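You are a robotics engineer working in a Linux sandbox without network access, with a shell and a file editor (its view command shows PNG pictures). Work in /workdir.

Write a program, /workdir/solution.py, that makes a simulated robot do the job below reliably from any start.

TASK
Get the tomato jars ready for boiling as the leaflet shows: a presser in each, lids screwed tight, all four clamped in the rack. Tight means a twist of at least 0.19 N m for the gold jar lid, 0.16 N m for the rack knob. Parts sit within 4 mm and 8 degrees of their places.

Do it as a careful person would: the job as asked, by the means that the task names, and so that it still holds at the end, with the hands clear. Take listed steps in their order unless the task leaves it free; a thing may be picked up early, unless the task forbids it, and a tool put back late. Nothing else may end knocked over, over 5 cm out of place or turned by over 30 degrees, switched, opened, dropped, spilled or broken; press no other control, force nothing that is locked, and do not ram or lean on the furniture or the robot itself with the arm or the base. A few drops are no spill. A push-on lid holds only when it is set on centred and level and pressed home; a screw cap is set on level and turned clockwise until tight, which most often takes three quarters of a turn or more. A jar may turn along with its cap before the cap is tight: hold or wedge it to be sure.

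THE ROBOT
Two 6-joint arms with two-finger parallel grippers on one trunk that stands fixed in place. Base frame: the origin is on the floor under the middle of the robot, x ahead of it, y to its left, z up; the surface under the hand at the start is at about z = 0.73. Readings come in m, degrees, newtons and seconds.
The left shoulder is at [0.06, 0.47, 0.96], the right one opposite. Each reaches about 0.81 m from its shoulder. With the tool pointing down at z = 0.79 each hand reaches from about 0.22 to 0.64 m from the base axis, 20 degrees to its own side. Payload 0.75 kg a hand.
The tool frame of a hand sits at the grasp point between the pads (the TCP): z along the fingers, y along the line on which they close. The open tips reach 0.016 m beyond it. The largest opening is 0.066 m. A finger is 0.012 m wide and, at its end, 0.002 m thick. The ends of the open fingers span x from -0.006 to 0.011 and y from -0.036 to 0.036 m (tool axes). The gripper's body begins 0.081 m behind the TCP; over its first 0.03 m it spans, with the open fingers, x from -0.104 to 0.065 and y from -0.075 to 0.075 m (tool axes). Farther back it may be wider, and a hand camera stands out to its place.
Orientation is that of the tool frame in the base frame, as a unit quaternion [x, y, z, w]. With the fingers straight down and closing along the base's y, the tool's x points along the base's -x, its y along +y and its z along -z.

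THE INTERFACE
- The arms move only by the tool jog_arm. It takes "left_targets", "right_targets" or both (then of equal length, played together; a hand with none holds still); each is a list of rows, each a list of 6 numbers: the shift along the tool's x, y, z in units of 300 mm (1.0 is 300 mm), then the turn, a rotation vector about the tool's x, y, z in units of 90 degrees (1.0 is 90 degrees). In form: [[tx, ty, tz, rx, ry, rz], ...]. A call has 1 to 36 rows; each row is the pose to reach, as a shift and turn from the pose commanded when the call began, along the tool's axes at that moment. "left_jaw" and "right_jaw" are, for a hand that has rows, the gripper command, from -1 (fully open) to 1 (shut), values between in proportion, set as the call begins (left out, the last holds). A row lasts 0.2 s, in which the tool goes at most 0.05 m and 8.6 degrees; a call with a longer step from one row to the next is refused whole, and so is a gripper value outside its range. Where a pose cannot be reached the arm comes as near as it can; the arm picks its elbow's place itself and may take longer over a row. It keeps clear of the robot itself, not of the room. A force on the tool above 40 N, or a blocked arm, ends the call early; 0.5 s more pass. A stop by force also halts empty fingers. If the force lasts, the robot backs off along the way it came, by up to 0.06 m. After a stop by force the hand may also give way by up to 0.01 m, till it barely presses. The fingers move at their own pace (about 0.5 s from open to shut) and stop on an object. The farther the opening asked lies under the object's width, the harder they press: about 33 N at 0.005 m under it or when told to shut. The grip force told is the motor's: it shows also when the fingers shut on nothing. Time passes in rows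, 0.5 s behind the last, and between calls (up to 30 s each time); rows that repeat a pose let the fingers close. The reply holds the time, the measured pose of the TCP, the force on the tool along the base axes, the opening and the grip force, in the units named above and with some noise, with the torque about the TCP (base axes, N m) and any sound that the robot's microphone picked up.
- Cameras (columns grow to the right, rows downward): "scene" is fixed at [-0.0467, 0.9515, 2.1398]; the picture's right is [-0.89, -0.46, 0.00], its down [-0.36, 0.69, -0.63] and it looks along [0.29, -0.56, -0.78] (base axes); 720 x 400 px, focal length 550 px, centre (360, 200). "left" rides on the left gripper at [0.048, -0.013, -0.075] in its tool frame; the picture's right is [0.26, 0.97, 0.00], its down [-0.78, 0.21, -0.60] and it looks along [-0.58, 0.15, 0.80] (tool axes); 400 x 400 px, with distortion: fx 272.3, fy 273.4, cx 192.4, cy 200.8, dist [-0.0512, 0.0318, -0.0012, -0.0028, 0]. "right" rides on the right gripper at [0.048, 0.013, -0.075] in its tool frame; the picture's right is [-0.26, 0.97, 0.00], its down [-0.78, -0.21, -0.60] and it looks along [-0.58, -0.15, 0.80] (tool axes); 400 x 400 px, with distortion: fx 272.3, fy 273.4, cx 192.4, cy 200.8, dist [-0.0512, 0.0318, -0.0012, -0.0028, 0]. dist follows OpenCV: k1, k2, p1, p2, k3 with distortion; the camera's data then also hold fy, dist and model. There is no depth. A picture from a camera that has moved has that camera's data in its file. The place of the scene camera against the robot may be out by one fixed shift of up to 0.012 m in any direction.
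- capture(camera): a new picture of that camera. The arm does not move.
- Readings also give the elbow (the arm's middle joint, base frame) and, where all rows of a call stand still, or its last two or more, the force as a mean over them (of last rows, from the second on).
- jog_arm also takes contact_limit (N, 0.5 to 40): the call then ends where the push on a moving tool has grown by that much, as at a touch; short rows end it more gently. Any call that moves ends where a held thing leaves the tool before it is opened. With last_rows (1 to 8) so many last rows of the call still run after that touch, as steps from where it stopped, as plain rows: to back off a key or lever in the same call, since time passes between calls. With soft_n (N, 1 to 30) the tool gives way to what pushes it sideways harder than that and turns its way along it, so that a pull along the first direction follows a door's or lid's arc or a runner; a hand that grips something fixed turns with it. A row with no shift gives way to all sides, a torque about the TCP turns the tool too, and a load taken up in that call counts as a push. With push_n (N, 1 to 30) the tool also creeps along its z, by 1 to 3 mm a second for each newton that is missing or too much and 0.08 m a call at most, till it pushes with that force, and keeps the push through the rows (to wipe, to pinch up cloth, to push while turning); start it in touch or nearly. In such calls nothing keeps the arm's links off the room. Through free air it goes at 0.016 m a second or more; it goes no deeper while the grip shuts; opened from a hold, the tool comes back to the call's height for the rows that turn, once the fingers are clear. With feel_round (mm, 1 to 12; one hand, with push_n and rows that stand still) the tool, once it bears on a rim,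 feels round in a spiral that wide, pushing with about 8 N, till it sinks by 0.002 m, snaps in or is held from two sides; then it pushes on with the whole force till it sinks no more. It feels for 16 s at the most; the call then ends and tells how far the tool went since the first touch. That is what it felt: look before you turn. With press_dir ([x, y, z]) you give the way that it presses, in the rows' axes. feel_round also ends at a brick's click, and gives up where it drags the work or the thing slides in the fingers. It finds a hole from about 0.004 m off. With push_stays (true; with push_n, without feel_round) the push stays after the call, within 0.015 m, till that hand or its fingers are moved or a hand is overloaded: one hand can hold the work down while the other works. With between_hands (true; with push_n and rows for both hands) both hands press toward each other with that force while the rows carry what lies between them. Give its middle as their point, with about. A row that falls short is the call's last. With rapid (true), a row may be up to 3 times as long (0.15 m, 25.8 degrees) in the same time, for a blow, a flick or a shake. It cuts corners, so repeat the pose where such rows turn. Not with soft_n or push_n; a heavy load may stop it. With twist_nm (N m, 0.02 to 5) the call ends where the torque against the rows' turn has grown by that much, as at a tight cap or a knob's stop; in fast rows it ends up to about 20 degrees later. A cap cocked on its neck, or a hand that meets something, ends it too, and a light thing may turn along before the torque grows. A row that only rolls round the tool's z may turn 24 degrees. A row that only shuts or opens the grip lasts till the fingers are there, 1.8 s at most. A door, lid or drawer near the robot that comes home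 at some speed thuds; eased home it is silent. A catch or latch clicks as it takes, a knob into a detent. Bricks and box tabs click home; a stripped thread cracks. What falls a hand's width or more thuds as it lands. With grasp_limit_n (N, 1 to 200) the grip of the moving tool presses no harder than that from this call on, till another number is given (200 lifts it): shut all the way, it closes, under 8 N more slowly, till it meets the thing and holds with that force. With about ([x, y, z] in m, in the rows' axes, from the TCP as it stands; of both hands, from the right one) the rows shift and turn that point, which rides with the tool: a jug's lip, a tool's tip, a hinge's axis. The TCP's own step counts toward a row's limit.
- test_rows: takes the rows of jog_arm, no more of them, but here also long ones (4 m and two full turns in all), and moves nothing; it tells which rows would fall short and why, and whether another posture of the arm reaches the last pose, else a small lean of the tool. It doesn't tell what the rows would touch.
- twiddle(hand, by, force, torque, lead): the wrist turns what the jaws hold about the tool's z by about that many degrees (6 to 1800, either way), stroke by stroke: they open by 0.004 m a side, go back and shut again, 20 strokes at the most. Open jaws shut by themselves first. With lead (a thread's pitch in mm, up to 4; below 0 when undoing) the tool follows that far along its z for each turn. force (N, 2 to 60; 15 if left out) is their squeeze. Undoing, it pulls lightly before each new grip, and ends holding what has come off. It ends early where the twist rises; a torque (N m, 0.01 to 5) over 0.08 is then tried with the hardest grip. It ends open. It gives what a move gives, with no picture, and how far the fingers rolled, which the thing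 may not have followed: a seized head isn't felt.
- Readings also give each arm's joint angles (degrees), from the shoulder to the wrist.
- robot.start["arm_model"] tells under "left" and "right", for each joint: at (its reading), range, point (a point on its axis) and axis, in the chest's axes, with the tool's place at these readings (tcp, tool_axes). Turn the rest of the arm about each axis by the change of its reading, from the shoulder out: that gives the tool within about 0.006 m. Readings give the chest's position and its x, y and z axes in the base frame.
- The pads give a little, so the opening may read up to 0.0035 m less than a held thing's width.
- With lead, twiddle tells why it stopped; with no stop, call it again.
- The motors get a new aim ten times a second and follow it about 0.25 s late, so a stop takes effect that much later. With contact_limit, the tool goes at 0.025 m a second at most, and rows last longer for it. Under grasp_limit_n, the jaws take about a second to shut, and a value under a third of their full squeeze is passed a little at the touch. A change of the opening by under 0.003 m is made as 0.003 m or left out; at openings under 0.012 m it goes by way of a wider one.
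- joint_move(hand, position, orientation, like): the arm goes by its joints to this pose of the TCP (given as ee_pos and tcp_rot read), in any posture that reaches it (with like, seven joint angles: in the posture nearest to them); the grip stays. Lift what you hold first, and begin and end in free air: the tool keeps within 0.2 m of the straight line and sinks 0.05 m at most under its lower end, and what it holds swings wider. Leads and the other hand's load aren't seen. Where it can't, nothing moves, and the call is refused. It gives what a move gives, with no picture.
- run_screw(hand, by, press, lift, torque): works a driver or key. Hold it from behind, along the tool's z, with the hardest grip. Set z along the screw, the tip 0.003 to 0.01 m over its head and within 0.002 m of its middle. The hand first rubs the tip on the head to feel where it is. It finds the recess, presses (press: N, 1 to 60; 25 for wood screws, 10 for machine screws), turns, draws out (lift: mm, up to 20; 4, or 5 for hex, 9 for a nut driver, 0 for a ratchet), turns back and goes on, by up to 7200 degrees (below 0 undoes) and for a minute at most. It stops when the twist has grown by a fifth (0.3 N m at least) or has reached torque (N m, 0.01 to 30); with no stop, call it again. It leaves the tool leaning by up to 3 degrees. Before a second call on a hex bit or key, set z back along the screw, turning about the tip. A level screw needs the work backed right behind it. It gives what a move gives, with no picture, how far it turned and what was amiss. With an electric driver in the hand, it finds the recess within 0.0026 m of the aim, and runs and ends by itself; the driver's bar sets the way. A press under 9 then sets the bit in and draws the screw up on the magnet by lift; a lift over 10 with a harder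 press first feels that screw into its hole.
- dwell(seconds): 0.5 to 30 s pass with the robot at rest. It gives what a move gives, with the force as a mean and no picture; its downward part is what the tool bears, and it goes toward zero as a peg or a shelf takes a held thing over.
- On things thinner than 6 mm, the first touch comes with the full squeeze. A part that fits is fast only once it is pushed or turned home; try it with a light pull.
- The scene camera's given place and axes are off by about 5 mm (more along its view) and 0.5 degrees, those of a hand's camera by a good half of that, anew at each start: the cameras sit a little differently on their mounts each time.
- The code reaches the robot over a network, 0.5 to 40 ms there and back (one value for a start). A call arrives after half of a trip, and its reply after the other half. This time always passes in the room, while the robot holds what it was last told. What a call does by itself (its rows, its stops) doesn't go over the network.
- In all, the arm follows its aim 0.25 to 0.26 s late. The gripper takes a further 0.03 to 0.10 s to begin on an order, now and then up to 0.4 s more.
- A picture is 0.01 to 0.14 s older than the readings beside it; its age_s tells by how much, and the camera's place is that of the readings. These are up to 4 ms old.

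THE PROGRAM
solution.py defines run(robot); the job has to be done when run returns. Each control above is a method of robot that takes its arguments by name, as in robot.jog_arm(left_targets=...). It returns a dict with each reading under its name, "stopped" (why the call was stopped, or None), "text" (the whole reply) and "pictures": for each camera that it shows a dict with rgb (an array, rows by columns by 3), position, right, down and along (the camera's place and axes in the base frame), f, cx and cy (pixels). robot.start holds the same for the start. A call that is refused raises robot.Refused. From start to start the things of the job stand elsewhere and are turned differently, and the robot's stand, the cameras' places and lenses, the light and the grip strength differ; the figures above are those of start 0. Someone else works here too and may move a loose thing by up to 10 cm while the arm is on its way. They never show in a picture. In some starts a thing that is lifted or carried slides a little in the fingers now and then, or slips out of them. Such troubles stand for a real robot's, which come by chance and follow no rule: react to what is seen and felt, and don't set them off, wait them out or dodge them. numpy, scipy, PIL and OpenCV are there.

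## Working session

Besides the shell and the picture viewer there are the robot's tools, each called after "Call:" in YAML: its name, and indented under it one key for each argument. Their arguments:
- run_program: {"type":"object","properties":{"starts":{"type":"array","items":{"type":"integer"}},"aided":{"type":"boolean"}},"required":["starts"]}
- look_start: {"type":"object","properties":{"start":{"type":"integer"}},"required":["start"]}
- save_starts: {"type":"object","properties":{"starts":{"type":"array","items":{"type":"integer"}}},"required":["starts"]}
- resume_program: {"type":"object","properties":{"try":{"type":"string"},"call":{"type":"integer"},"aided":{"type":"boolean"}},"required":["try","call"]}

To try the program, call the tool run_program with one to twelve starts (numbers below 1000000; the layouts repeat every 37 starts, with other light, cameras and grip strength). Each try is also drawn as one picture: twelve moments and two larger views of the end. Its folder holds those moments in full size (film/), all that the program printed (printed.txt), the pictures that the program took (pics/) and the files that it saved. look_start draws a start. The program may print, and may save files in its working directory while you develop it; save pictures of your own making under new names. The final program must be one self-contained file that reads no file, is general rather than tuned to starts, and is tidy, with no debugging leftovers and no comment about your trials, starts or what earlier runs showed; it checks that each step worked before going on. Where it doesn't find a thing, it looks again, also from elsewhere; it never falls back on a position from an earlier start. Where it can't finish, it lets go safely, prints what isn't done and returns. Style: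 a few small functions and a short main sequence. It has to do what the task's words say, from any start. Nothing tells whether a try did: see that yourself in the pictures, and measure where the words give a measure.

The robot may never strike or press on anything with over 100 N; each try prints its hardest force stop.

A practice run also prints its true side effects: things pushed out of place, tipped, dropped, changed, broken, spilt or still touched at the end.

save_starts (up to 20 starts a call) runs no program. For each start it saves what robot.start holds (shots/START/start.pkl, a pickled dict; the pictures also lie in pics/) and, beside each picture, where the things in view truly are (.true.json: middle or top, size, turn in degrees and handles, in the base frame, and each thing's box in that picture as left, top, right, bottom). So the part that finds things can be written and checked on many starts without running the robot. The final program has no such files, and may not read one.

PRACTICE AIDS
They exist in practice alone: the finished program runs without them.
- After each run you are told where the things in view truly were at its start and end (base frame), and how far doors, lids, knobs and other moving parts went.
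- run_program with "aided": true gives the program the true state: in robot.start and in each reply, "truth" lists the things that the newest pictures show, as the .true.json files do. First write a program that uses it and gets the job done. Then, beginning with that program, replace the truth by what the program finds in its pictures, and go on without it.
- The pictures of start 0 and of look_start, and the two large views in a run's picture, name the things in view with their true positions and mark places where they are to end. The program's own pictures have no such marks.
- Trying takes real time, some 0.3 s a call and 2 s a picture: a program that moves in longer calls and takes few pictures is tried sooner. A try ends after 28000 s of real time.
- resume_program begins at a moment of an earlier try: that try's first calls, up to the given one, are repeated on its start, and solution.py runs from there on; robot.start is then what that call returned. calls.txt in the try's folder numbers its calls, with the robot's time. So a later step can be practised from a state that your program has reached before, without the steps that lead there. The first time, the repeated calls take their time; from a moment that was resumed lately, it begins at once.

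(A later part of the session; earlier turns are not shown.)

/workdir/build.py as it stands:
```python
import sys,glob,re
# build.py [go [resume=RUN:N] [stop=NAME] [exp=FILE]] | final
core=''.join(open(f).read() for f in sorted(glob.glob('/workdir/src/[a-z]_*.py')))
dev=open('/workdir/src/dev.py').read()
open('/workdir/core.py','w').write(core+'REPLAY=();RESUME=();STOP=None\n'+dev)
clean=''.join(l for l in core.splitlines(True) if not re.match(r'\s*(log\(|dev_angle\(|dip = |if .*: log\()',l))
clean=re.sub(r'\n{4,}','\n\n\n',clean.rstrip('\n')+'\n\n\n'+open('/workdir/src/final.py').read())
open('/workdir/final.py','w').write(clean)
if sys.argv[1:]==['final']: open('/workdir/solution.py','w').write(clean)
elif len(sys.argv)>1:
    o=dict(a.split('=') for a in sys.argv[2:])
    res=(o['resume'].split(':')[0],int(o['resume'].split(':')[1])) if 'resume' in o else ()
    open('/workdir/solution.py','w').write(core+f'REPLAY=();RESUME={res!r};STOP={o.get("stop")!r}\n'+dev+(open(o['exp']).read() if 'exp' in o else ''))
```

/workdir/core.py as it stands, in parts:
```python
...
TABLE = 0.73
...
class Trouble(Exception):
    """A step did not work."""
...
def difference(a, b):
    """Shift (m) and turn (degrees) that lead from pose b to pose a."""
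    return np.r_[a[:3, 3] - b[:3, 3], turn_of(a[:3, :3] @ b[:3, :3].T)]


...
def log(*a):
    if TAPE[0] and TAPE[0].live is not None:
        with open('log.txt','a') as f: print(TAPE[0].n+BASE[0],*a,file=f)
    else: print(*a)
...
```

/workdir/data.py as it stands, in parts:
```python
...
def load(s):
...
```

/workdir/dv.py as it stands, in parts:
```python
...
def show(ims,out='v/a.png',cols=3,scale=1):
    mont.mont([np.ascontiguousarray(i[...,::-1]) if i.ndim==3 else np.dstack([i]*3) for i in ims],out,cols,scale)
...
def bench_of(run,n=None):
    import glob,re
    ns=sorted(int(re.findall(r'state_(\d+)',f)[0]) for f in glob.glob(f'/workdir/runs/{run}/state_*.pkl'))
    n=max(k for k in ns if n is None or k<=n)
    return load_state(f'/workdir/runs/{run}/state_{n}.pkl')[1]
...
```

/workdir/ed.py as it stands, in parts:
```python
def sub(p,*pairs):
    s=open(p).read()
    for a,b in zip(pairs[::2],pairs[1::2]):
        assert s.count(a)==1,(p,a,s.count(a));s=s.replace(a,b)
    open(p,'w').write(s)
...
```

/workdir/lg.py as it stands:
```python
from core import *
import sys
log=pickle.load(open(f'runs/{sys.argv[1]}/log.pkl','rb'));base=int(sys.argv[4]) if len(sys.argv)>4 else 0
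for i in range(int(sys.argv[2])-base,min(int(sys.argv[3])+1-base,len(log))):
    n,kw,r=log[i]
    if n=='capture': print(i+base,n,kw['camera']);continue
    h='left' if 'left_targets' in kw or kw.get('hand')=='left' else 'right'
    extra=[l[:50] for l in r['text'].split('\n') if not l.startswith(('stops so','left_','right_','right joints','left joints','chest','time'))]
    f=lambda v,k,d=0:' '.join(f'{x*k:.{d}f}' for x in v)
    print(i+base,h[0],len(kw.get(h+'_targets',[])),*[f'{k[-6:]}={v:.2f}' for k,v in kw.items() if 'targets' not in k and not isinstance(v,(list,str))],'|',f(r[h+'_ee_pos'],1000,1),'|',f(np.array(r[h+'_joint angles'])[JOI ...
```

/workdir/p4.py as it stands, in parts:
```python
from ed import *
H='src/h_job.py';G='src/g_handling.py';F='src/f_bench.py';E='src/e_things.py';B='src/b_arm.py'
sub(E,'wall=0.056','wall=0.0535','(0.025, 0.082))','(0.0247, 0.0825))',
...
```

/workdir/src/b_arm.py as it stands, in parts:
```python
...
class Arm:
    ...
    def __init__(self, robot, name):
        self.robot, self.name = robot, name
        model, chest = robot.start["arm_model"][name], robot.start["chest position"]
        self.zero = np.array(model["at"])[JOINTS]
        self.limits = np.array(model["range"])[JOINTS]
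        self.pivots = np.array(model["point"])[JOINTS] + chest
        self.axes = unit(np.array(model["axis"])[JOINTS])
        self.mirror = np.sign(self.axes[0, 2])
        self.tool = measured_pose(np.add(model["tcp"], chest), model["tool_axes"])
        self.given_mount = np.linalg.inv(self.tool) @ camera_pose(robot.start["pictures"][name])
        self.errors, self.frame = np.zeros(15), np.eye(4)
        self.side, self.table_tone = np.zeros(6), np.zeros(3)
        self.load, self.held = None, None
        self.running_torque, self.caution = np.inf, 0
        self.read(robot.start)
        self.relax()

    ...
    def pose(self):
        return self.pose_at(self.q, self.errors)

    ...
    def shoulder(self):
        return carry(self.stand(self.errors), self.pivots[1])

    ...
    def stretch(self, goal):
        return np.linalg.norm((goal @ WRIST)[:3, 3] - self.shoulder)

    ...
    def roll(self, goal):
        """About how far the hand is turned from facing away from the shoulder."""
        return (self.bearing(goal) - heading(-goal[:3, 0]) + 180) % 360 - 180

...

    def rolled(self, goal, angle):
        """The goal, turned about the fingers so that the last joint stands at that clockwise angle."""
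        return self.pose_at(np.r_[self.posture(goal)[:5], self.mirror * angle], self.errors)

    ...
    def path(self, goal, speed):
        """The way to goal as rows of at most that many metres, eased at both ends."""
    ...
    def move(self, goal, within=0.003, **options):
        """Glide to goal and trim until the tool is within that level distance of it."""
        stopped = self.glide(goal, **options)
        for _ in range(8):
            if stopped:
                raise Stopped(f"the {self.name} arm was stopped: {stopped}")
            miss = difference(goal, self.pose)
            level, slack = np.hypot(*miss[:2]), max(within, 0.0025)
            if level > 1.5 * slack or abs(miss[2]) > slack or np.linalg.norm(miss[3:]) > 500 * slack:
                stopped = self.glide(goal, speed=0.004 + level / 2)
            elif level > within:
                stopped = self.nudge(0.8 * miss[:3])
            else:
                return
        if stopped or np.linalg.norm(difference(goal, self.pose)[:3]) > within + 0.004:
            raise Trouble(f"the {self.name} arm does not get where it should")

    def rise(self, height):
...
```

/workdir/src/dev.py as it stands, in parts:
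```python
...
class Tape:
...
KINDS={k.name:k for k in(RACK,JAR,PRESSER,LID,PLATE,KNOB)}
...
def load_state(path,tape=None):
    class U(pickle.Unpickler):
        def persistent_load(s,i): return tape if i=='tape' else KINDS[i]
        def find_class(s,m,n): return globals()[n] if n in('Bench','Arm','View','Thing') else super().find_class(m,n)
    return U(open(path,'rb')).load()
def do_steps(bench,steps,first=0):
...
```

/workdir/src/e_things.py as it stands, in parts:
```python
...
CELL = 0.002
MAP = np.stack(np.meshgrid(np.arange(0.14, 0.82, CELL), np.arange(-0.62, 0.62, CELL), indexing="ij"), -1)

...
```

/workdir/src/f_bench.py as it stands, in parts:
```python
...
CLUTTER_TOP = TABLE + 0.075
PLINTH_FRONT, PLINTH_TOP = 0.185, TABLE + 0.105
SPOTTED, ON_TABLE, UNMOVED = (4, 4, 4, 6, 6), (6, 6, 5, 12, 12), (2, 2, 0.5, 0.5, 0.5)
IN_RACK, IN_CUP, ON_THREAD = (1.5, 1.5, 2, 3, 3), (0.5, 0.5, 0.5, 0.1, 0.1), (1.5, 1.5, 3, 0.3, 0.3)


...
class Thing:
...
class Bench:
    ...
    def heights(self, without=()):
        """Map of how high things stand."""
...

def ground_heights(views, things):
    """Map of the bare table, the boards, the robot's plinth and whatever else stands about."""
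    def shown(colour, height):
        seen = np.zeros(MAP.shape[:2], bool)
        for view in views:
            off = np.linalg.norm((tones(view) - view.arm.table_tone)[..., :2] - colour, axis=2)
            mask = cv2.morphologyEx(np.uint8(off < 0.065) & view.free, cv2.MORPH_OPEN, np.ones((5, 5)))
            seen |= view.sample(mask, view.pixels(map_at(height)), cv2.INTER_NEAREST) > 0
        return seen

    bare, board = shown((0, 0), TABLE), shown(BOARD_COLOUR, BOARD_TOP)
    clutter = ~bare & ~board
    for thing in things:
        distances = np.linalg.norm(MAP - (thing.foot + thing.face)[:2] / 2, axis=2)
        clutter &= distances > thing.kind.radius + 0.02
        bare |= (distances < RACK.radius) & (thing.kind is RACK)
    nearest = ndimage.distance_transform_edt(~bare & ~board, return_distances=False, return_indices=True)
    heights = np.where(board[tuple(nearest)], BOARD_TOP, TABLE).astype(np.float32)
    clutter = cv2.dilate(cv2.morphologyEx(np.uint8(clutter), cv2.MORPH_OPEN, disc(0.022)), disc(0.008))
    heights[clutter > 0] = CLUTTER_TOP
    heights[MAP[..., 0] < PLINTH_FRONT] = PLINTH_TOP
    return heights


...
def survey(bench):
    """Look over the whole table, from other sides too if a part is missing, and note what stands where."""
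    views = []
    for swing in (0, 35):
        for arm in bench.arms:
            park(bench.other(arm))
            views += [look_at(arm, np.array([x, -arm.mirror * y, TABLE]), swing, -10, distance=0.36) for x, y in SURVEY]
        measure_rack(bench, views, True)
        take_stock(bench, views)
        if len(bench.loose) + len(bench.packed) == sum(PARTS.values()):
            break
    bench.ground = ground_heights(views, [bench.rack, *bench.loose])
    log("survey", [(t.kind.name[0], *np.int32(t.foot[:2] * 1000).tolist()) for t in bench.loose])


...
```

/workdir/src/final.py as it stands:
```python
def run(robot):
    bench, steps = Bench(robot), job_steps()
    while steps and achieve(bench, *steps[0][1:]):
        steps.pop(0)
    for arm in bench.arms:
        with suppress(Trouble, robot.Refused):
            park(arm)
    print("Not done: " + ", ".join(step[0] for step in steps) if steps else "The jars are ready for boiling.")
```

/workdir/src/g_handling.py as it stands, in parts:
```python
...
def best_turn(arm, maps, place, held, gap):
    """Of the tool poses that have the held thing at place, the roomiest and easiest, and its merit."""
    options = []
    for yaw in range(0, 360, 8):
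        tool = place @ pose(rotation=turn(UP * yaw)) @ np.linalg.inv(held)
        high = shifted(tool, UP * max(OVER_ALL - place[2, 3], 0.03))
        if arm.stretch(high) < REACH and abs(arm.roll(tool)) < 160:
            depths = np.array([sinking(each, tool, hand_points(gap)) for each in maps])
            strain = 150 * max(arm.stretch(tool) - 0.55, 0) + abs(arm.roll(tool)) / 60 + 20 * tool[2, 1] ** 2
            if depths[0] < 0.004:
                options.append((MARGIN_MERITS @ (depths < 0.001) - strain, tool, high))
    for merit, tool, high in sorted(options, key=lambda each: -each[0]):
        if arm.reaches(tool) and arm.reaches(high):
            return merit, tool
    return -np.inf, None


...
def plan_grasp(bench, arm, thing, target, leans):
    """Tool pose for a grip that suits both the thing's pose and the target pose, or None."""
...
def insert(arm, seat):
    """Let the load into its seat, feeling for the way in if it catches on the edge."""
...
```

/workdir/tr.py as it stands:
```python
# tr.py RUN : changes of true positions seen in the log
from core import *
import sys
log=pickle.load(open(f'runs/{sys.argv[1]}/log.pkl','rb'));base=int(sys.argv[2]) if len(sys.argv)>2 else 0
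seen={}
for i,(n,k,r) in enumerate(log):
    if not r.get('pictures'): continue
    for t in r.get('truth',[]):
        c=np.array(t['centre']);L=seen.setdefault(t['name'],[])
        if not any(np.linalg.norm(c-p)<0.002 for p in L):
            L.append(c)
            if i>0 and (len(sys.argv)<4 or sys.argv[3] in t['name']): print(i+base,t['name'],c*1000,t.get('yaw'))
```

```bash
cd /workdir && python - <<'E'
from ed import *
sub('src/f_bench.py','PLINTH_FRONT, PLINTH_TOP = 0.185, TABLE + 0.105','PLINTH_FRONT, PLINTH_TOP, WAIST_RADIUS = 0.185, TABLE + 0.095, 0.098',
'''def ground_heights(views, things):
    """Map of the bare table, the boards, the robot's plinth and whatever else stands about."""''','''def ground_heights(bench, views):
    """Map of the bare table, the boards, the robot's own body and whatever else stands about."""''',
'    for thing in things:\n        distances','    for thing in bench.rack, *bench.loose:\n        distances',
'''PLINTH_TOP
    return heights''','''PLINTH_TOP
    for arm in bench.arms:
        heights[np.linalg.norm(MAP - arm.shoulder[:2], axis=2) < WAIST_RADIUS] = arm.shoulder[2]
    return heights''','ground_heights(views, [bench.rack, *bench.loose])','ground_heights(bench, views)')
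sub('src/e_things.py','np.arange(0.14, 0.82, CELL)','np.arange(0.1, 0.82, CELL)')
sub('src/b_arm.py','self.load, self.held = None, None','self.load, self.held, self.missed = None, None, []',
'''            raise Trouble(f"the {self.name} arm does not get where it should")
''','''            self.missed.append(goal)
            raise Trouble(f"the {self.name} arm does not get where it should")
''',
'''    def rolled(self''','''    def strain(self, goal):
        """How awkward a pose is: stretched, rolled, tipped sideways, or like one that the arm has missed."""
        alike = [np.abs(difference(goal, each) / np.repeat([0.05, 25], 3)).max() < 1 for each in self.missed]
        return (150 * max(self.stretch(goal) - 0.55, 0) + abs(self.roll(goal)) / 60
                + 20 * goal[2, 1] ** 2 + 10 * sum(alike))

    def rolled(self''')
sub('src/g_handling.py','''            strain = 150 * max(arm.stretch(tool) - 0.55, 0) + abs(arm.roll(tool)) / 60 + 20 * tool[2, 1] ** 2
''','','- strain, tool','- arm.strain(tool), tool')
sub('src/dev.py',"    return U(open(path,'rb')).load()","""    r=U(open(path,'rb')).load()
    for a in r[1].arms: a.__dict__.setdefault('missed',[])
    if r[1].ground is not None and len(r[1].ground)<len(MAP):
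        g=np.pad(r[1].ground,((len(MAP)-len(r[1].ground),0),(0,0)),'edge');g[MAP[...,0]<PLINTH_FRONT]=PLINTH_TOP
        for a in r[1].arms: g[np.linalg.norm(MAP-a.shoulder[:2],axis=2)<WAIST_RADIUS]=a.shoulder[2]
        r[1].ground=g
    return r""")
E
python build.py; cat > t69.py <<'E'
from dv import *
import io,contextlib,sys
b=bench_of('040_start7');arm=b.arms[1];b.loose=[];kind=KINDS[sys.argv[1]]
t=Thing(kind,pose());b.loose=[t];ys=np.arange(-0.56,-0.15,0.045);print(kind.name,ys)
for x in 0.18+kind.radius+np.array([0.005,0.02,0.035,0.06]):
    row=[]
    for y in ys:
        t.place=pose([x,y,TABLE]);s=io.StringIO()
        with contextlib.redirect_stdout(s): tool=plan_grasp(b,arm,t,pose([.33,-.27,TABLE]),range(-52,61,8))
        row.append('    -    ' if tool is None else '%4.0f/%-4.0f'%tuple(map(float,s.getvalue().split('[')[1].split(']')[0].split())))
    print('%.3f'%x,*row)
E
(python t69.py lid > o1.txt; python t69.py jar >> o1.txt) & python t69.py presser > o2.txt; wait; cat o1.txt o2.txt; python - <<'E'
import sys;sys.path.insert(0,'/workdir')
from dv import *
ims=[]
for r in ('040_start7','040_start16','040_start15','040_start19'):
    H=bench_of(r,135).heights();ims.append(np.uint8(np.clip((H-TABLE)*1800+30,0,255))[::-1,::-1])
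show(ims,cols=2)
E
```

```text
lid [-0.56 -0.52 -0.47 -0.42 -0.38 -0.33 -0.29 -0.24 -0.2  -0.15]
0.213     -         -       23/36     26/28     26/28     26/28     26/28     26/28     25/36       -    
0.228     -       26/28     26/28     26/28     26/28     26/28     26/28     26/28     26/12       -    
0.243   22/20     27/20     27/20     27/20     27/20     27/20     27/4      27/4      28/4        -    
0.268   28/12     28/12     28/12     28/12     28/12     28/12     28/12     28/12     28/4      20/28  
jar [-0.56 -0.52 -0.47 -0.42 -0.38 -0.33 -0.29 -0.24 -0.2  -0.15]
0.213     -         -       24/28     26/28     27/20     28/12     29/4      29/4      28/4      13/44  
0.228     -       27/20     27/20     27/20     28/12     29/4      29/4      29/4      29/4      22/36  
0.243   23/12     28/12     28/12     28/12     29/4      29/4      29/4      29/4      29/4      27/12  
0.268   29/4      29/4      29/4      29/4      29/4      29/4      29/4      29/4      29/4      29/4   
presser [-0.56 -0.52 -0.47 -0.42 -0.38 -0.33 -0.29 -0.24 -0.2  -0.15]
0.205     -         -       20/36     24/28     24/28     24/28     24/28     24/28     24/28     19/36  
0.220     -       22/20     26/28     26/28     27/20     27/20     27/20     27/20     27/20     22/36  
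0.235   22/20     27/20     27/20     27/20     27/20     27/20     27/4      27/4      28/4      22/36  
0.260   28/12     28/12     28/12     28/12     28/12     28/12     28/12     28/12     28/4      21/20  
```

View /workdir/v/a.png

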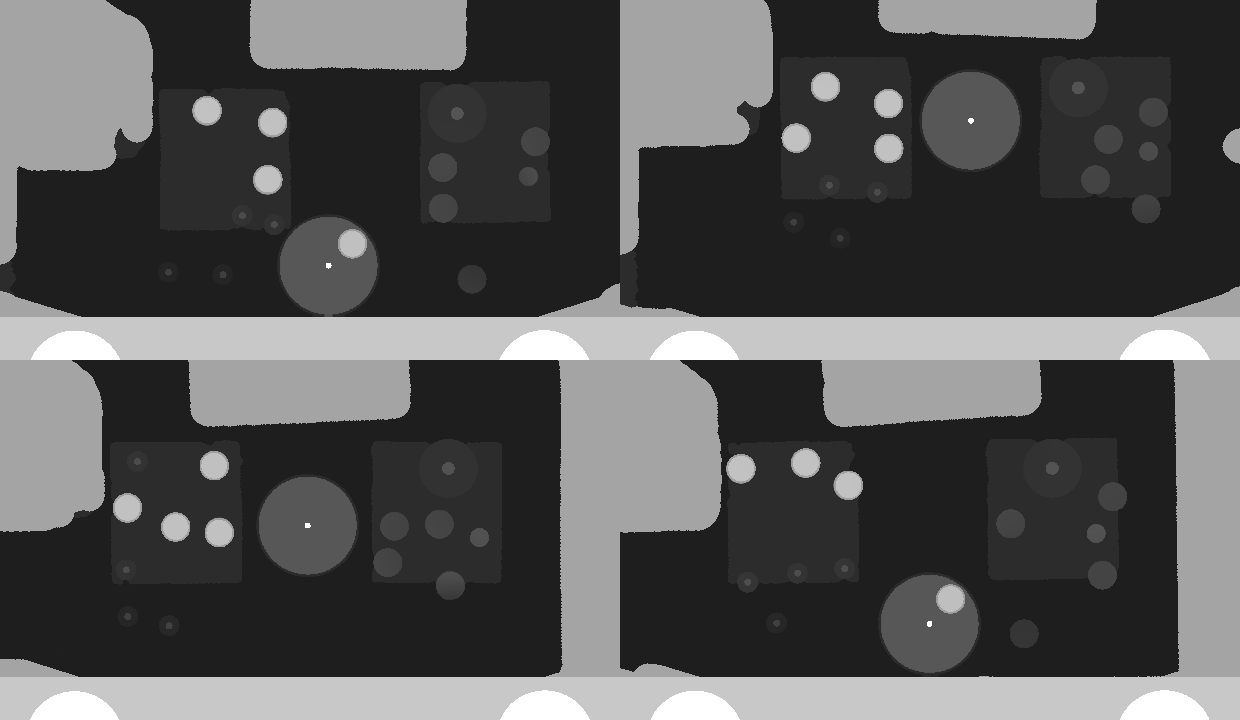

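```bash
cd /workdir && for s in 15 16 19 1; do echo "== $s"; grep "TROUBLE" -B7 -A3 runs/040_start$s/log.txt | cut -c1-150; done; for s in 15 16; do python tr.py 040_start$s 0 rack | grep boil | head -5; done;  python tr.py 040_start1 0 tomato | head -5
```

```text
== 15
78 rack [486.92   3.01] 0.65
83   gripped 7.4 [ 3.46 -0.42  7.38]
84   slid [313.46   1.5  730.  ] [321.7   10.11 728.7 ] [8.8, -10.8, -6.5]
85   slid [300.   0. 730.] [290.     0.05 729.01] [6.0, -12.0, -11.2]
93 rack [291.06  -1.78] 0.09
99 rack [263.65  46.75] 0.72
103 rack [263.59  46.76] 0.66
103 TROUBLE the rack is not where it was slid to
138 rack [264.4   48.23] 0.66
138 survey [('c', 602, -277), ('j', 522, 364), ('j', 608, 189), ('j', 474, 180), ('j', 485, 268), ('l', 486, -169), ('l', 413, -156), ('l', 369, -281)
138 == pack ['jar', 0]
== 16
70 done looking over the table 201s
70 == pack ['jar', 0]
74 rack [577.79 -82.91] 0.73
74   plan [25.95 28.  ]
77 rack [576.99 -83.75] 0.59
82   gripped 7.4 [4.23 0.35 6.83]
83   slid [ 368.49 -101.88  730.  ] [468.52 -90.41 729.02] [1.9, 2.4, -0.3]
83 TROUBLE the rack does not slide
121 rack [513.23 -88.7 ] 0.8
121 survey [('c', 642, -297), ('j', 521, 81), ('j', 645, 207), ('j', 611, 81), ('j', 542, 265), ('l', 401, -433), ('l', 595, -447), ('l', 459, -332), 
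121 == pack ['jar', 0]
== 19
359   fit lid [ 387.96 -346.37  739.7 ] 0.3 0.98 0.96
364   gripped 54.8 [1.89 0.02 9.71]
367   held [ 0.55  0.02 -0.81 -0.28 -0.08  0.  ] 0.95
368   watch [ 0.25  0.79 -0.34] 0.93
369   over [-0.24  0.56 12.07]
370   caught [342.86 -37.2  820.47]
372   held [ 4.1   0.69 -1.21  0.23 10.6  -0.  ] 0.67
372 TROUBLE a lid does not go into its seat
378   held [-3.28 -0.44 -0.15  0.86  9.48 -0.  ] 0.83
385   held [-0.36 -0.67 -0.18 -1.65  1.13  0.  ] 0.98
426 rack [291.68   0.26] 0.88
== 1
159   fit jar [241.13 -36.93 735.86] 1.0 0.84 0.92
159 done jar 2 126s
159 == pack ['jar', 2]
163   fit jar [610.07 165.21 737.77] 0.6 0.87 0.92
163   plan [26.63 24.  ]
166   fit jar [609.73 165.25 737.73] 0.8 0.79 0.9
171   gripped 56.4 [2.63 0.15 8.27]
174 TROUBLE the left arm was stopped: stopped in row 12 (left hand): the held thing left the tool; the commanded pose is now the measured one
210 rack [292.07   3.46] 0.88
210 survey [('c', 641, -200), ('j', 682, 310), ('j', 508, 84), ('l', 631, -331), ('l', 429, -332), ('l', 534, -233), ('l', 453, -169), ('k', 513, -340
210 == pack ['jar', 2]
91 boiling rack [264.  49. 794.] -90.0
161 boiling rack [304.   9. 794.] -72.0
5 boiling rack [579. -85. 794.] -95.0
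90 boiling rack [515. -91. 794.] -81.0
146 boiling rack [305.   6. 794.] -73.0
116 small tomato jar [333. -47. 818.] -170.0
128 small tomato jar [335. -48. 778.] -170.0
148 small tomato jar [244. -36. 818.] -16.0
157 small tomato jar [243. -36. 778.] -16.0
179 small tomato jar [485.  52. 759.] 143.0
```

```bash
cd /workdir && python lg.py 040_start16 80 88 | cut -c1-200; python lg.py 040_start15 84 91 | cut -c1-200;  python lg.py 040_start19 366 373 | cut -c1-200; awk '$1>=345 && $1<=360' runs/040_start19/log.txt | cut -c1-150; python tr.py 040_start19 0 | awk '$1>100 && $1<450' | grep -v presser| tail -12;  awk '$1>=210 && $1<=300' runs/040_start1/log.txt | cut -c1-120
```

```text
80 r 9 | 578.9 -83.6 834.6 | 37 50 59 -3 42 0 | 21.7 | 1 2 5 | 0.06
81 r 4 | 577.7 -82.9 834.2 | 37 50 59 -2 42 0 | 21.7 | 2 1 2 | 0.02
82 r 3 ht_jaw=1.00 | 577.9 -83.1 834.1 | 37 50 59 -2 42 0 | 7.4 | 6 5 3 | -0.03
83 r 34 | 469.9 -90.1 833.0 | 44 34 90 -10 28 14 | 0.0 | 2 2 -0 | -0.03 stopped in row 17 (right hand): the held thing lef
84 l 3 ft_jaw=-1.00 | 303.6 264.2 988.5 | 27 -14 122 24 61 -70 | 66.0 | 3 -2 2 | -0.05
85 r 3 ht_jaw=0.76 | 470.4 -90.5 833.1 | 44 34 90 -10 28 14 | 8.1 | 2 1 -0 | 0.02
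86 r 7 | 469.1 -90.6 884.4 | 44 29 87 -8 36 12 | 8.1 | 1 0 -6 | -0.05
87 r 3 | 469.7 -90.1 891.8 | 44 28 87 -8 37 12 | 8.1 | 4 4 -4 | 0.03
88 r 17 ht_jaw=-1.00 | 299.6 -266.4 991.5 | 28 -15 123 24 61 -74 | 66.0 | 7 5 0 | -0.08
84 l 29 | 315.5 -0.2 835.2 | 65 30 96 -23 28 35 | 7.4 | 9 -11 -6 | -0.03
85 l 6 | 283.4 -10.1 835.8 | 69 30 97 -24 28 38 | 7.4 | 6 -12 -11 | -0.13
86 l 3 | 283.0 -9.8 835.5 | 69 30 98 -24 28 38 | 7.4 | 5 -11 -14 | 0.04
87 l 3 ft_jaw=0.55 | 283.8 -11.4 844.3 | 69 29 97 -24 29 37 | 14.4 | -0 -1 -6 | 0.05
88 l 6 | 287.9 -12.7 905.0 | 69 23 94 -20 37 32 | 14.4 | -0 -1 -6 | 0.06
89 l 6 | 285.3 -11.3 891.5 | 69 24 95 -21 35 34 | 14.4 | 1 -1 4 | -0.06
90 l 9 ft_jaw=-1.00 | 234.7 26.0 898.1 | 73 23 90 -12 59 45 | 65.9 | 1 0 -6 | -0.15
91 capture left
366 r 26 | 343.8 -51.5 846.4 | 56 39 73 0 70 -29 | 54.8 | -8 -11 0 | -0.15
367 capture right
368 capture left
369 r 5 | 342.8 -48.8 840.0 | 56 40 73 0 70 -28 | 54.8 | -3 -7 1 | 0.09
370 r 10 | 344.5 -45.7 835.3 | 56 40 73 0 68 -28 | 54.8 | -2 -4 12 | 0.11
371 r 10 push_n=8.00 _round=4.00 | 343.4 -43.5 827.8 | 56 40 74 -0 66 -28 | 54.2 | 1 0 1 | 0.03 the right tool went since the first touch: [-0.001 stopped in row 10 (right hand): it sank and bears 
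372 capture right
373 l 3 ft_jaw=-1.00 | 302.9 262.6 1000.7 | 25 -15 122 28 62 -75 | 65.9 | 3 -2 1 | 0.03
347 rack [291.24  -0.03] 0.95
347   fit presser [240.41  41.81 799.47] 0.6 0.93 0.98
347 done presser 4 109s
347 == pack ['lid', 0]
352 rack [291.38  -0.54] 0.92
356   fit lid [ 388.23 -345.85  739.87] 1.2 0.92 0.99
356   plan [29.43  0.  ]
359   fit lid [ 387.96 -346.37  739.7 ] 0.3 0.98 0.96
143 small tomato jar [248. -55. 818.] 149.0
152 small tomato jar [246. -55. 778.] 149.0
183 small tomato jar [334.  47. 818.] -27.0
199 small tomato jar [332.  44. 778.] -28.0
224 small tomato jar [241.  36. 819.] -158.0
236 small tomato jar [240.  36. 778.] -157.0
264 small tomato jar [339. -46. 778.] 72.0
367 gold jar lid [340. -47. 836.] -146.0
372 gold jar lid [340. -40. 820.] -143.0
378 gold jar lid [ 298. -282.  749.] 131.0
385 gold jar lid [ 295. -281.  752.] 132.0
395 gold jar lid [ 298. -279.  736.] 132.0
210 rack [292.07   3.46] 0.88
210 survey [('c', 641, -200), ('j', 682, 310), ('j', 508, 84), ('l', 631, -331), ('l', 429, -332), ('l', 534, -233), ('l
210 == pack ['jar', 2]
215 rack [292.55   3.04] 0.84
219   fit jar [685.76 309.35 737.65] 0.5 0.79 0.89
219   plan [25.87 28.  ]
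224   fit jar [685.68 309.3  737.66] 0.7 0.68 0.85
228   gripped 55.6 [3.29 0.06 8.35]
233   held [-2.14  0.18  0.34 -0.2  -2.35 -0.  ] 0.65
234   watch [0.01 0.74 0.32] 0.88
238   over [ 0.53 -1.18 28.29]
240   down [ 1.92 -2.81  0.04] [0.9, -0.8, 3.4]
246 rack [292.56   3.07] 0.91
246   fit jar [343.83  43.56 737.03] 0.8 0.81 0.9
246 done jar 3 350s
246 == pack ['jar', 3]
250   fit jar [508.38  83.55 756.5 ] 88.0 0.73 0.78
250   plan [-inf   0.]
250   plan [-inf   0.]
250   plan [-inf   0.]
250   plan [ 8.7 80. ]
258   fit jar [507.21  83.51 757.67] 88.7 0.72 0.95
266   gripped 56.4 [ 3.12 -0.94  7.71]
278   fit jar [562.22 -24.71 757.79] 88.4 0.78 0.86
278   plan [21.74 52.  ]
286   fit jar [563.49 -24.48 757.7 ] 89.4 0.74 0.79
290   gripped 56.2 [ 1.21 -0.32  7.33]
290   dip 57 803
292   dip 56 949
297   held [-1.29  0.37 -1.08  0.18 -1.29  0.  ] 0.73
```

```bash
cd /workdir && python - <<'E'
import re,glob,numpy as np
A=[]
for f in sorted(glob.glob('runs/040_*/log.txt')):
    row=[];cur=[]
    for l in open(f):
        m=re.match(r'\d+    twist ([-\d.]+) angle (\w+)',l)
        if m: cur.append((float(m[1]),m[2]))
        if re.match(r'\d+   twist',l) and not m:
            row.append(' '.join('%d@%s'%(100*t,a) for t,a in cur));A+=[(t,float(a)) for t,a in cur];cur=[]
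    print(f.split('/')[1][4:],' | '.join(row))
A=np.array(A);A=A[np.isfinite(A[:,1])]
for a in range(338,362,2):
    m=(A[:,1]>=a)&(A[:,1]<a+2)
    if m.any(): print(a,m.sum(),A[m,0].mean().round(3),A[m,0].std().round(3),A[m,0].max())
E
grep -h "tight " runs/040_*/log.txt | grep -v done | cut -c1-200
```

```text
start1 26@351 28@351 26@351 | 22@352 25@352 25@352 28@352 | 27@348 28@350 29@350 | 14@345 23@349 25@349 24@350
start11 27@350 33@353 31@353 | 0@322 26@350 34@352 33@352 | 23@348 31@352 22@353 | 25@351 33@352 25@352
start13 21@352 25@352 26@353 | 26@357 18@357 24@359 24@359 | 28@352 32@352 26@352 | 23@350 26@351 26@351
start15 25@350 24@352 21@352 | 28@351 25@352 35@354 | 28@354 28@354 20@354 | 31@354 32@354 30@354
start16 24@353 29@353 23@354 | 23@350 25@352 21@351 | 25@351 29@351 22@351 | 22@350 29@352 30@352
start18 31@352 32@353 27@352 | 29@355 31@355 25@355 | 20@347 26@350 17@351 21@353 | 30@349 26@349 29@349
start19 0@323 25@346 35@355 29@356 | 21@353 28@353 26@353 | 29@348 29@353 23@352 | 32@357 26@356 27@356
start23 20@350 27@350 28@352 | 28@359 21@359 26@361 | 28@352 27@353 18@354 26@353 | 20@351 0@351 26@352 8@351 31@358
start3 23@347 24@348 27@353 | 16@348 23@348 23@353 18@353 28@356 | 24@349 22@349 27@353 | 27@349 26@351 23@351
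start7 
344 1 0.14 0.0 0.14
346 3 0.229 0.023 0.257
348 14 0.251 0.035 0.305
350 29 0.237 0.061 0.293
352 44 0.271 0.037 0.343
354 13 0.285 0.05 0.353
356 7 0.271 0.04 0.327
358 5 0.261 0.035 0.315
360 1 0.262 0.0 0.262
1159   tight [ 0.    0.01  0.02  0.04  0.02  0.    0.02  0.    0.01 -0.01 -0.01  0.01  0.01  0.06  0.25  0.3   0.3 ] [292.53   2.88 864.09]
1055   tight [ 0.    0.02  0.02  0.07  0.05  0.04  0.05  0.03  0.06 -0.01  0.    0.06  0.02  0.22  0.27  0.34] [294.93   3.58 866.16]
1090   tight [ 0.   -0.    0.03  0.02  0.03  0.1   0.08  0.08  0.06  0.06  0.04  0.05  0.08  0.12  0.3   0.29  0.29] [300.11   0.36 864.15]
1115   tight [ 0.    0.06  0.06  0.03  0.01  0.03  0.    0.06  0.01  0.07  0.   -0.03  0.01  0.07  0.31  0.27  0.28] [304.32   6.88 865.76]
1092   tight [0.   0.04 0.07 0.09 0.07 0.05 0.02 0.06 0.05 0.05 0.01 0.09 0.05 0.21 0.28 0.3 ] [302.55   6.29 865.26]
1066   tight [ 0.    0.09  0.09  0.04  0.06  0.08  0.03  0.01  0.06  0.08 -0.01  0.    0.06  0.12  0.34  0.33  0.4 ] [290.3  -27.87 864.87]
1121   tight [0.   0.04 0.03 0.04 0.05 0.05 0.04 0.02 0.01 0.05 0.   0.03 0.04 0.15 0.27 0.28 0.48] [291.27   1.04 864.76]
1059   tight [0.   0.09 0.08 0.02 0.04 0.08 0.09 0.08 0.1  0.06 0.08 0.02 0.04 0.15 0.32 0.39 0.66] [294.02  -1.17 863.54]
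1102   tight [0.   0.03 0.04 0.07 0.09 0.05 0.05 0.03 0.04 0.03 0.04 0.02 0.04 0.15 0.22 0.03 0.36 0.31 0.34] [291.76  -1.87 864.3 ]
```

```bash
cd /workdir && cat e12.py > e14.py && cat >> e14.py <<'E'
DROPS=lambda r:{[('presser',int(r.integers(4))),('lid',int(r.integers(4)))][int(r.integers(2))],[('clamp plate',0),('knob',0)][int(r.integers(2))]}
E
python build.py go exp=e14.py
```

```text
(no output)
```

Call:
run_program:
  starts: [20,21,22,24,25,26]
  aided: true

```text
start 20: the program ran to its end; ended at 1819 s after 859 calls; force stops 0; side effects: none; picture: runs/042_start20/film.png
truly, at the start (base frame, m): boiling rack middle [0.433, -0.091, 0.794], turned -92.0 degrees; small tomato jar middle [0.475, 0.08, 0.779], turned -90.0 degrees; jar presser middle [0.402, 0.063, 0.746], turned -90.0 degrees; small tomato jar middle [0.559, 0.164, 0.779], turned 157.0 degrees; jar presser middle [0.386, 0.203, 0.746], turned 133.0 degrees; small tomato jar middle [0.606, 0.064, 0.779], turned -44.0 degrees; jar presser middle [0.301, 0.242, 0.738], turned -157.0 degrees; small tomato jar middle [0.527, 0.264, 0.779], turned 21.0 degrees; jar presser middle [0.402, 0.267, 0.746], turned -90.0 degrees; clamp plate middle [0.594, -0.3, 0.748], turned -90.0 degrees; gold jar lid middle [0.387, -0.481, 0.742], turned 24.0 degrees; gold jar lid middle [0.36, -0.371, 0.741], turned -85.0 degrees; gold jar lid middle [0.487, -0.27, 0.744], turned -90.0 degrees; gold jar lid middle [0.491, -0.36, 0.744], turned -90.0 degrees; rack knob middle [0.465, -0.44, 0.748], turned -90.0 degrees; tomato jar board middle [0.515, 0.165, 0.734], turned -90.0 degrees
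truly, at the end (base frame, m): boiling rack middle [0.29, -0.017, 0.794], turned -80.0 degrees; small tomato jar middle [0.252, -0.069, 0.778], turned -57.0 degrees; jar presser middle [0.236, 0.02, 0.807], turned -84.0 degrees; small tomato jar middle [0.327, 0.038, 0.778], turned 115.0 degrees; jar presser middle [0.328, 0.039, 0.807], turned 132.0 degrees; small tomato jar middle [0.236, 0.021, 0.778], turned -95.0 degrees; jar presser middle [0.344, -0.055, 0.807], turned 155.0 degrees; small tomato jar middle [0.343, -0.054, 0.778], turned -101.0 degrees; jar presser middle [0.252, -0.068, 0.807], turned -116.0 degrees; clamp plate middle [0.594, -0.3, 0.748], turned -90.0 degrees; gold jar lid middle [0.252, -0.069, 0.819], turned 113.0 degrees; gold jar lid middle [0.343, -0.054, 0.819], turned -7.0 degrees; gold jar lid middle [0.298, -0.045, 0.785], turned -128.0 degrees; gold jar lid middle [0.327, 0.038, 0.819], turned -26.0 degrees; rack knob middle [0.465, -0.44, 0.748], turned -90.0 degrees; tomato jar board middle [0.516, 0.166, 0.734], turned -90.0 degrees
Trouble: test drop
Trouble: no lid is to be seen
Trouble: no lid is to be seen
Trouble: no lid is to be seen
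Trouble: no lid is to be seen
Trouble: no lid is to be seen
Not done: lid 4

start 21: the program ran to its end; ended at 2309 s after 1239 calls; force stops 0; side effects: none; picture: runs/042_start21/film.png
truly, at the start (base frame, m): boiling rack middle [0.491, 0.015, 0.794], turned -90.0 degrees; small tomato jar middle [0.475, 0.18, 0.779], turned -90.0 degrees; jar presser middle [0.402, 0.163, 0.746], turned -90.0 degrees; small tomato jar middle [0.52, 0.296, 0.779], turned 129.0 degrees; jar presser middle [0.29, 0.25, 0.738], turned 78.0 degrees; small tomato jar middle [0.565, 0.18, 0.779], turned -90.0 degrees; jar presser middle [0.279, 0.322, 0.738], turned 141.0 degrees; small tomato jar middle [0.651, 0.265, 0.779], turned -99.0 degrees; jar presser middle [0.377, 0.34, 0.746], turned -18.0 degrees; clamp plate middle [0.602, -0.236, 0.748], turned 11.0 degrees; gold jar lid middle [0.405, -0.17, 0.744], turned -90.0 degrees; gold jar lid middle [0.381, -0.31, 0.744], turned -69.0 degrees; gold jar lid middle [0.492, -0.19, 0.744], turned -92.0 degrees; gold jar lid middle [0.551, -0.376, 0.744], turned -170.0 degrees; rack knob middle [0.465, -0.34, 0.748], turned -90.0 degrees; jar lid board middle [0.515, -0.255, 0.734], turned -90.0 degrees
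truly, at the end (base frame, m): boiling rack middle [0.301, -0.003, 0.794], turned -91.0 degrees; small tomato jar middle [0.254, -0.049, 0.778], turned 27.0 degrees; small tomato jar middle [0.346, -0.051, 0.778], turned 97.0 degrees; small tomato jar middle [0.349, 0.043, 0.778], turned 91.0 degrees; small tomato jar middle [0.257, 0.044, 0.778], turned 57.0 degrees; clamp plate middle [0.3, -0.002, 0.832], turned 51.0 degrees; gold jar lid middle [0.254, -0.049, 0.815], turned 115.0 degrees; gold jar lid middle [0.346, -0.051, 0.815], turned 170.0 degrees; gold jar lid middle [0.257, 0.044, 0.815], turned -167.0 degrees; gold jar lid middle [0.349, 0.043, 0.815], turned 126.0 degrees; rack knob middle [0.301, -0.003, 0.852], turned -44.0 degrees; jar lid board middle [0.515, -0.255, 0.734], turned -90.0 degrees; tomato jar board middle [0.515, 0.265, 0.734], turned -90.0 degrees
Trouble: the left arm does not get where it should
Trouble: test drop
Trouble: test drop

start 22: the program ran to its end; ended at 1221 s after 579 calls; force stops 0; side effects: none; picture: runs/042_start22/film.png
truly, at the start (base frame, m): boiling rack middle [0.516, -0.097, 0.794], turned -90.0 degrees; small tomato jar middle [0.452, 0.096, 0.779], turned 68.0 degrees; jar presser middle [0.534, 0.207, 0.746], turned -140.0 degrees; small tomato jar middle [0.619, 0.26, 0.779], turned 78.0 degrees; jar presser middle [0.335, 0.169, 0.738], turned -158.0 degrees; small tomato jar middle [0.668, 0.083, 0.779], turned -147.0 degrees; jar presser middle [0.455, 0.268, 0.746], turned -35.0 degrees; small tomato jar middle [0.542, 0.103, 0.779], turned 10.0 degrees; jar presser middle [0.375, 0.245, 0.738], turned 59.0 degrees; clamp plate middle [0.682, -0.427, 0.748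], turned -21.0 degrees; gold jar lid middle [0.321, -0.278, 0.736], turned -67.0 degrees; gold jar lid middle [0.467, -0.365, 0.744], turned -92.0 degrees; gold jar lid middle [0.675, -0.289, 0.744], turned -133.0 degrees; gold jar lid middle [0.564, -0.283, 0.744], turned 84.0 degrees; rack knob middle [0.52, -0.447, 0.748], turned -92.0 degrees; tomato jar board middle [0.565, 0.165, 0.734], turned -90.0 degrees
truly, at the end (base frame, m): boiling rack middle [0.294, -0.001, 0.794], turned -97.0 degrees; small tomato jar middle [0.333, -0.054, 0.778], turned -20.0 degrees; jar presser middle [0.319, 0.105, 0.74], turned 19.0 degrees; small tomato jar middle [0.242, -0.041, 0.778], turned 117.0 degrees; jar presser middle [0.241, -0.039, 0.807], turned 178.0 degrees; small tomato jar middle [0.255, 0.05, 0.778], turned 141.0 degrees; jar presser middle [0.344, 0.038, 0.807], turned -66.0 degrees; small tomato jar middle [0.346, 0.038, 0.778], turned -38.0 degrees; jar presser middle [0.333, -0.056, 0.807], turned 11.0 degrees; clamp plate middle [0.682, -0.427, 0.748], turned -21.0 degrees; gold jar lid middle [0.321, -0.278, 0.736], turned -67.0 degrees; gold jar lid middle [0.467, -0.365, 0.744], turned -92.0 degrees; gold jar lid middle [0.675, -0.289, 0.744], turned -133.0 degrees; gold jar lid middle [0.564, -0.283, 0.744], turned 84.0 degrees; rack knob middle [0.52, -0.447, 0.748], turned -92.0 degrees; tomato jar board middle [0.565, 0.165, 0.734], turned -90.0 degrees
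Trouble: test drop
Trouble: a presser is no longer where it was
Trouble: a presser cannot be gripped where it is
Trouble: a presser cannot be gripped where it is
Trouble: a presser cannot be gripped where it is
Trouble: a presser cannot be gripped where it is
Not done: presser 4

start 24: the program ran to its end; ended at 2544 s after 1353 calls; force stops 1, the hardest at 42 N; side effects: none; picture: runs/042_start24/film.png
truly, at the start (base frame, m): boiling rack middle [0.468, 0.007, 0.794], turned -90.0 degrees; small tomato jar middle [0.412, 0.164, 0.779], turned 64.0 degrees; jar presser middle [0.582, 0.352, 0.746], turned -103.0 degrees; small tomato jar middle [0.612, 0.282, 0.779], turned -13.0 degrees; jar presser middle [0.281, 0.298, 0.738], turned -88.0 degrees; small tomato jar middle [0.518, 0.216, 0.779], turned 19.0 degrees; jar presser middle [0.405, 0.282, 0.746], turned 95.0 degrees; small tomato jar middle [0.515, 0.358, 0.779], turned 91.0 degrees; jar presser middle [0.402, 0.367, 0.746], turned -90.0 degrees; clamp plate middle [0.594, -0.2, 0.748], turned -90.0 degrees; gold jar lid middle [0.361, -0.34, 0.742], turned -49.0 degrees; gold jar lid middle [0.385, -0.234, 0.744], turned -47.0 degrees; gold jar lid middle [0.487, -0.17, 0.744], turned -90.0 degrees; gold jar lid middle [0.478, -0.251, 0.744], turned -138.0 degrees; rack knob middle [0.465, -0.34, 0.748], turned -90.0 degrees; jar lid board middle [0.515, -0.255, 0.734], turned -90.0 degrees
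truly, at the end (base frame, m): boiling rack middle [0.296, -0.006, 0.794], turned -89.0 degrees; small tomato jar middle [0.343, -0.049, 0.778], turned 117.0 degrees; small tomato jar middle [0.248, 0.04, 0.778], turned -175.0 degrees; small tomato jar middle [0.342, 0.041, 0.778], turned -177.0 degrees; small tomato jar middle [0.251, -0.054, 0.778], turned -136.0 degrees; clamp plate middle [0.296, -0.006, 0.832], turned -43.0 degrees; gold jar lid middle [0.343, -0.049, 0.815], turned -108.0 degrees; gold jar lid middle [0.251, -0.054, 0.815], turned 175.0 degrees; gold jar lid middle [0.248, 0.04, 0.815], turned -167.0 degrees; gold jar lid middle [0.342, 0.041, 0.815], turned 139.0 degrees; rack knob middle [0.296, -0.006, 0.852], turned -43.0 degrees; jar lid board middle [0.515, -0.255, 0.734], turned -90.0 degrees; tomato jar board middle [0.515, 0.265, 0.734], turned -90.0 degrees
Trouble: the left arm was stopped: stopped in row 8 (left hand): the held thing left the tool; the commanded pose is now the measured one
Trouble: a presser is no longer where it was
Trouble: test drop
Trouble: test drop
Trouble: the right arm was stopped: stopped in row 7 (right hand): the held thing left the tool; the commanded pose is now the measured one

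start 25: the program ran to its end; ended at 2213 s after 1192 calls; force stops 0; side effects: none; picture: runs/042_start25/film.png
truly, at the start (base frame, m): boiling rack middle [0.476, -0.004, 0.794], turned -91.0 degrees; small tomato jar middle [0.488, 0.162, 0.779], turned 17.0 degrees; jar presser middle [0.413, 0.158, 0.746], turned -11.0 degrees; small tomato jar middle [0.475, 0.28, 0.779], turned -90.0 degrees; jar presser middle [0.402, 0.231, 0.746], turned -90.0 degrees; small tomato jar middle [0.565, 0.18, 0.779], turned -90.0 degrees; jar presser middle [0.308, 0.251, 0.738], turned 170.0 degrees; small tomato jar middle [0.589, 0.338, 0.779], turned -24.0 degrees; jar presser middle [0.402, 0.367, 0.746], turned -90.0 degrees; clamp plate middle [0.623, -0.319, 0.748], turned -5.0 degrees; gold jar lid middle [0.258, -0.158, 0.736], turned -99.0 degrees; gold jar lid middle [0.409, -0.26, 0.744], turned -90.0 degrees; gold jar lid middle [0.59, -0.182, 0.744], turned 176.0 degrees; gold jar lid middle [0.47, -0.158, 0.744], turned 76.0 degrees; rack knob middle [0.465, -0.34, 0.748], turned -90.0 degrees; tomato jar board middle [0.515, 0.265, 0.734], turned -90.0 degrees
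truly, at the end (base frame, m): boiling rack middle [0.293, 0.006, 0.794], turned -96.0 degrees; small tomato jar middle [0.243, -0.037, 0.778], turned 91.0 degrees; small tomato jar middle [0.334, -0.043, 0.778], turned -54.0 degrees; small tomato jar middle [0.251, 0.057, 0.778], turned -49.0 degrees; small tomato jar middle [0.345, 0.047, 0.778], turned 126.0 degrees; clamp plate middle [0.292, 0.006, 0.832], turned 39.0 degrees; gold jar lid middle [0.334, -0.043, 0.815], turned 50.0 degrees; gold jar lid middle [0.243, -0.037, 0.815], turned 128.0 degrees; gold jar lid middle [0.251, 0.057, 0.815], turned -38.0 degrees; gold jar lid middle [0.345, 0.047, 0.815], turned -24.0 degrees; rack knob middle [0.293, 0.006, 0.852], turned -42.0 degrees; jar lid board middle [0.515, -0.255, 0.734], turned -90.0 degrees; tomato jar board middle [0.515, 0.265, 0.734], turned -90.0 degrees
Trouble: test drop
Trouble: test drop

start 26: the program ran to its end; ended at 1860 s after 869 calls; force stops 0; side effects: none; picture: runs/042_start26/film.png
truly, at the start (base frame, m): boiling rack middle [0.486, -0.044, 0.794], turned -84.0 degrees; small tomato jar middle [0.519, 0.129, 0.779], turned 116.0 degrees; jar presser middle [0.493, 0.215, 0.746], turned 169.0 degrees; small tomato jar middle [0.619, 0.141, 0.779], turned -89.0 degrees; jar presser middle [0.402, 0.181, 0.746], turned -90.0 degrees; small tomato jar middle [0.586, 0.32, 0.779], turned 108.0 degrees; jar presser middle [0.27, 0.213, 0.738], turned 17.0 degrees; small tomato jar middle [0.565, 0.23, 0.779], turned -90.0 degrees; jar presser middle [0.294, 0.295, 0.738], turned 67.0 degrees; clamp plate middle [0.609, -0.369, 0.748], turned 115.0 degrees; gold jar lid middle [0.405,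 -0.22, 0.744], turned -90.0 degrees; gold jar lid middle [0.367, -0.353, 0.742], turned -163.0 degrees; gold jar lid middle [0.487, -0.22, 0.744], turned -90.0 degrees; gold jar lid middle [0.61, -0.225, 0.744], turned 147.0 degrees; rack knob middle [0.465, -0.39, 0.748], turned -90.0 degrees; jar lid board middle [0.515, -0.305, 0.734], turned -90.0 degrees
truly, at the end (base frame, m): boiling rack middle [0.298, 0.002, 0.794], turned -50.0 degrees; small tomato jar middle [0.305, 0.068, 0.778], turned 97.0 degrees; jar presser middle [0.233, 0.009, 0.807], turned 128.0 degrees; small tomato jar middle [0.234, 0.009, 0.778], turned -130.0 degrees; jar presser middle [0.304, 0.068, 0.807], turned -112.0 degrees; small tomato jar middle [0.363, -0.003, 0.778], turned 132.0 degrees; jar presser middle [0.296, -0.061, 0.807], turned 65.0 degrees; small tomato jar middle [0.294, -0.062, 0.778], turned 109.0 degrees; jar presser middle [0.362, -0.003, 0.807], turned 51.0 degrees; clamp plate middle [0.609, -0.369, 0.748], turned 115.0 degrees; gold jar lid middle [0.294, -0.062, 0.819], turned -67.0 degrees; gold jar lid middle [0.363, -0.003, 0.819], turned 109.0 degrees; gold jar lid middle [0.305, 0.068, 0.819], turned -58.0 degrees; gold jar lid middle [0.299, -0.013, 0.765], turned 178.0 degrees; rack knob middle [0.465, -0.39, 0.748], turned -90.0 degrees; jar lid board middle [0.515, -0.305, 0.734], turned -90.0 degrees
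Trouble: the left arm cannot put a jar there
Trouble: test drop
Trouble: no lid is to be seen
Trouble: no lid is to be seen
Trouble: no lid is to be seen
Trouble: no lid is to be seen
Trouble: no lid is to be seen
Not done: lid 4
```

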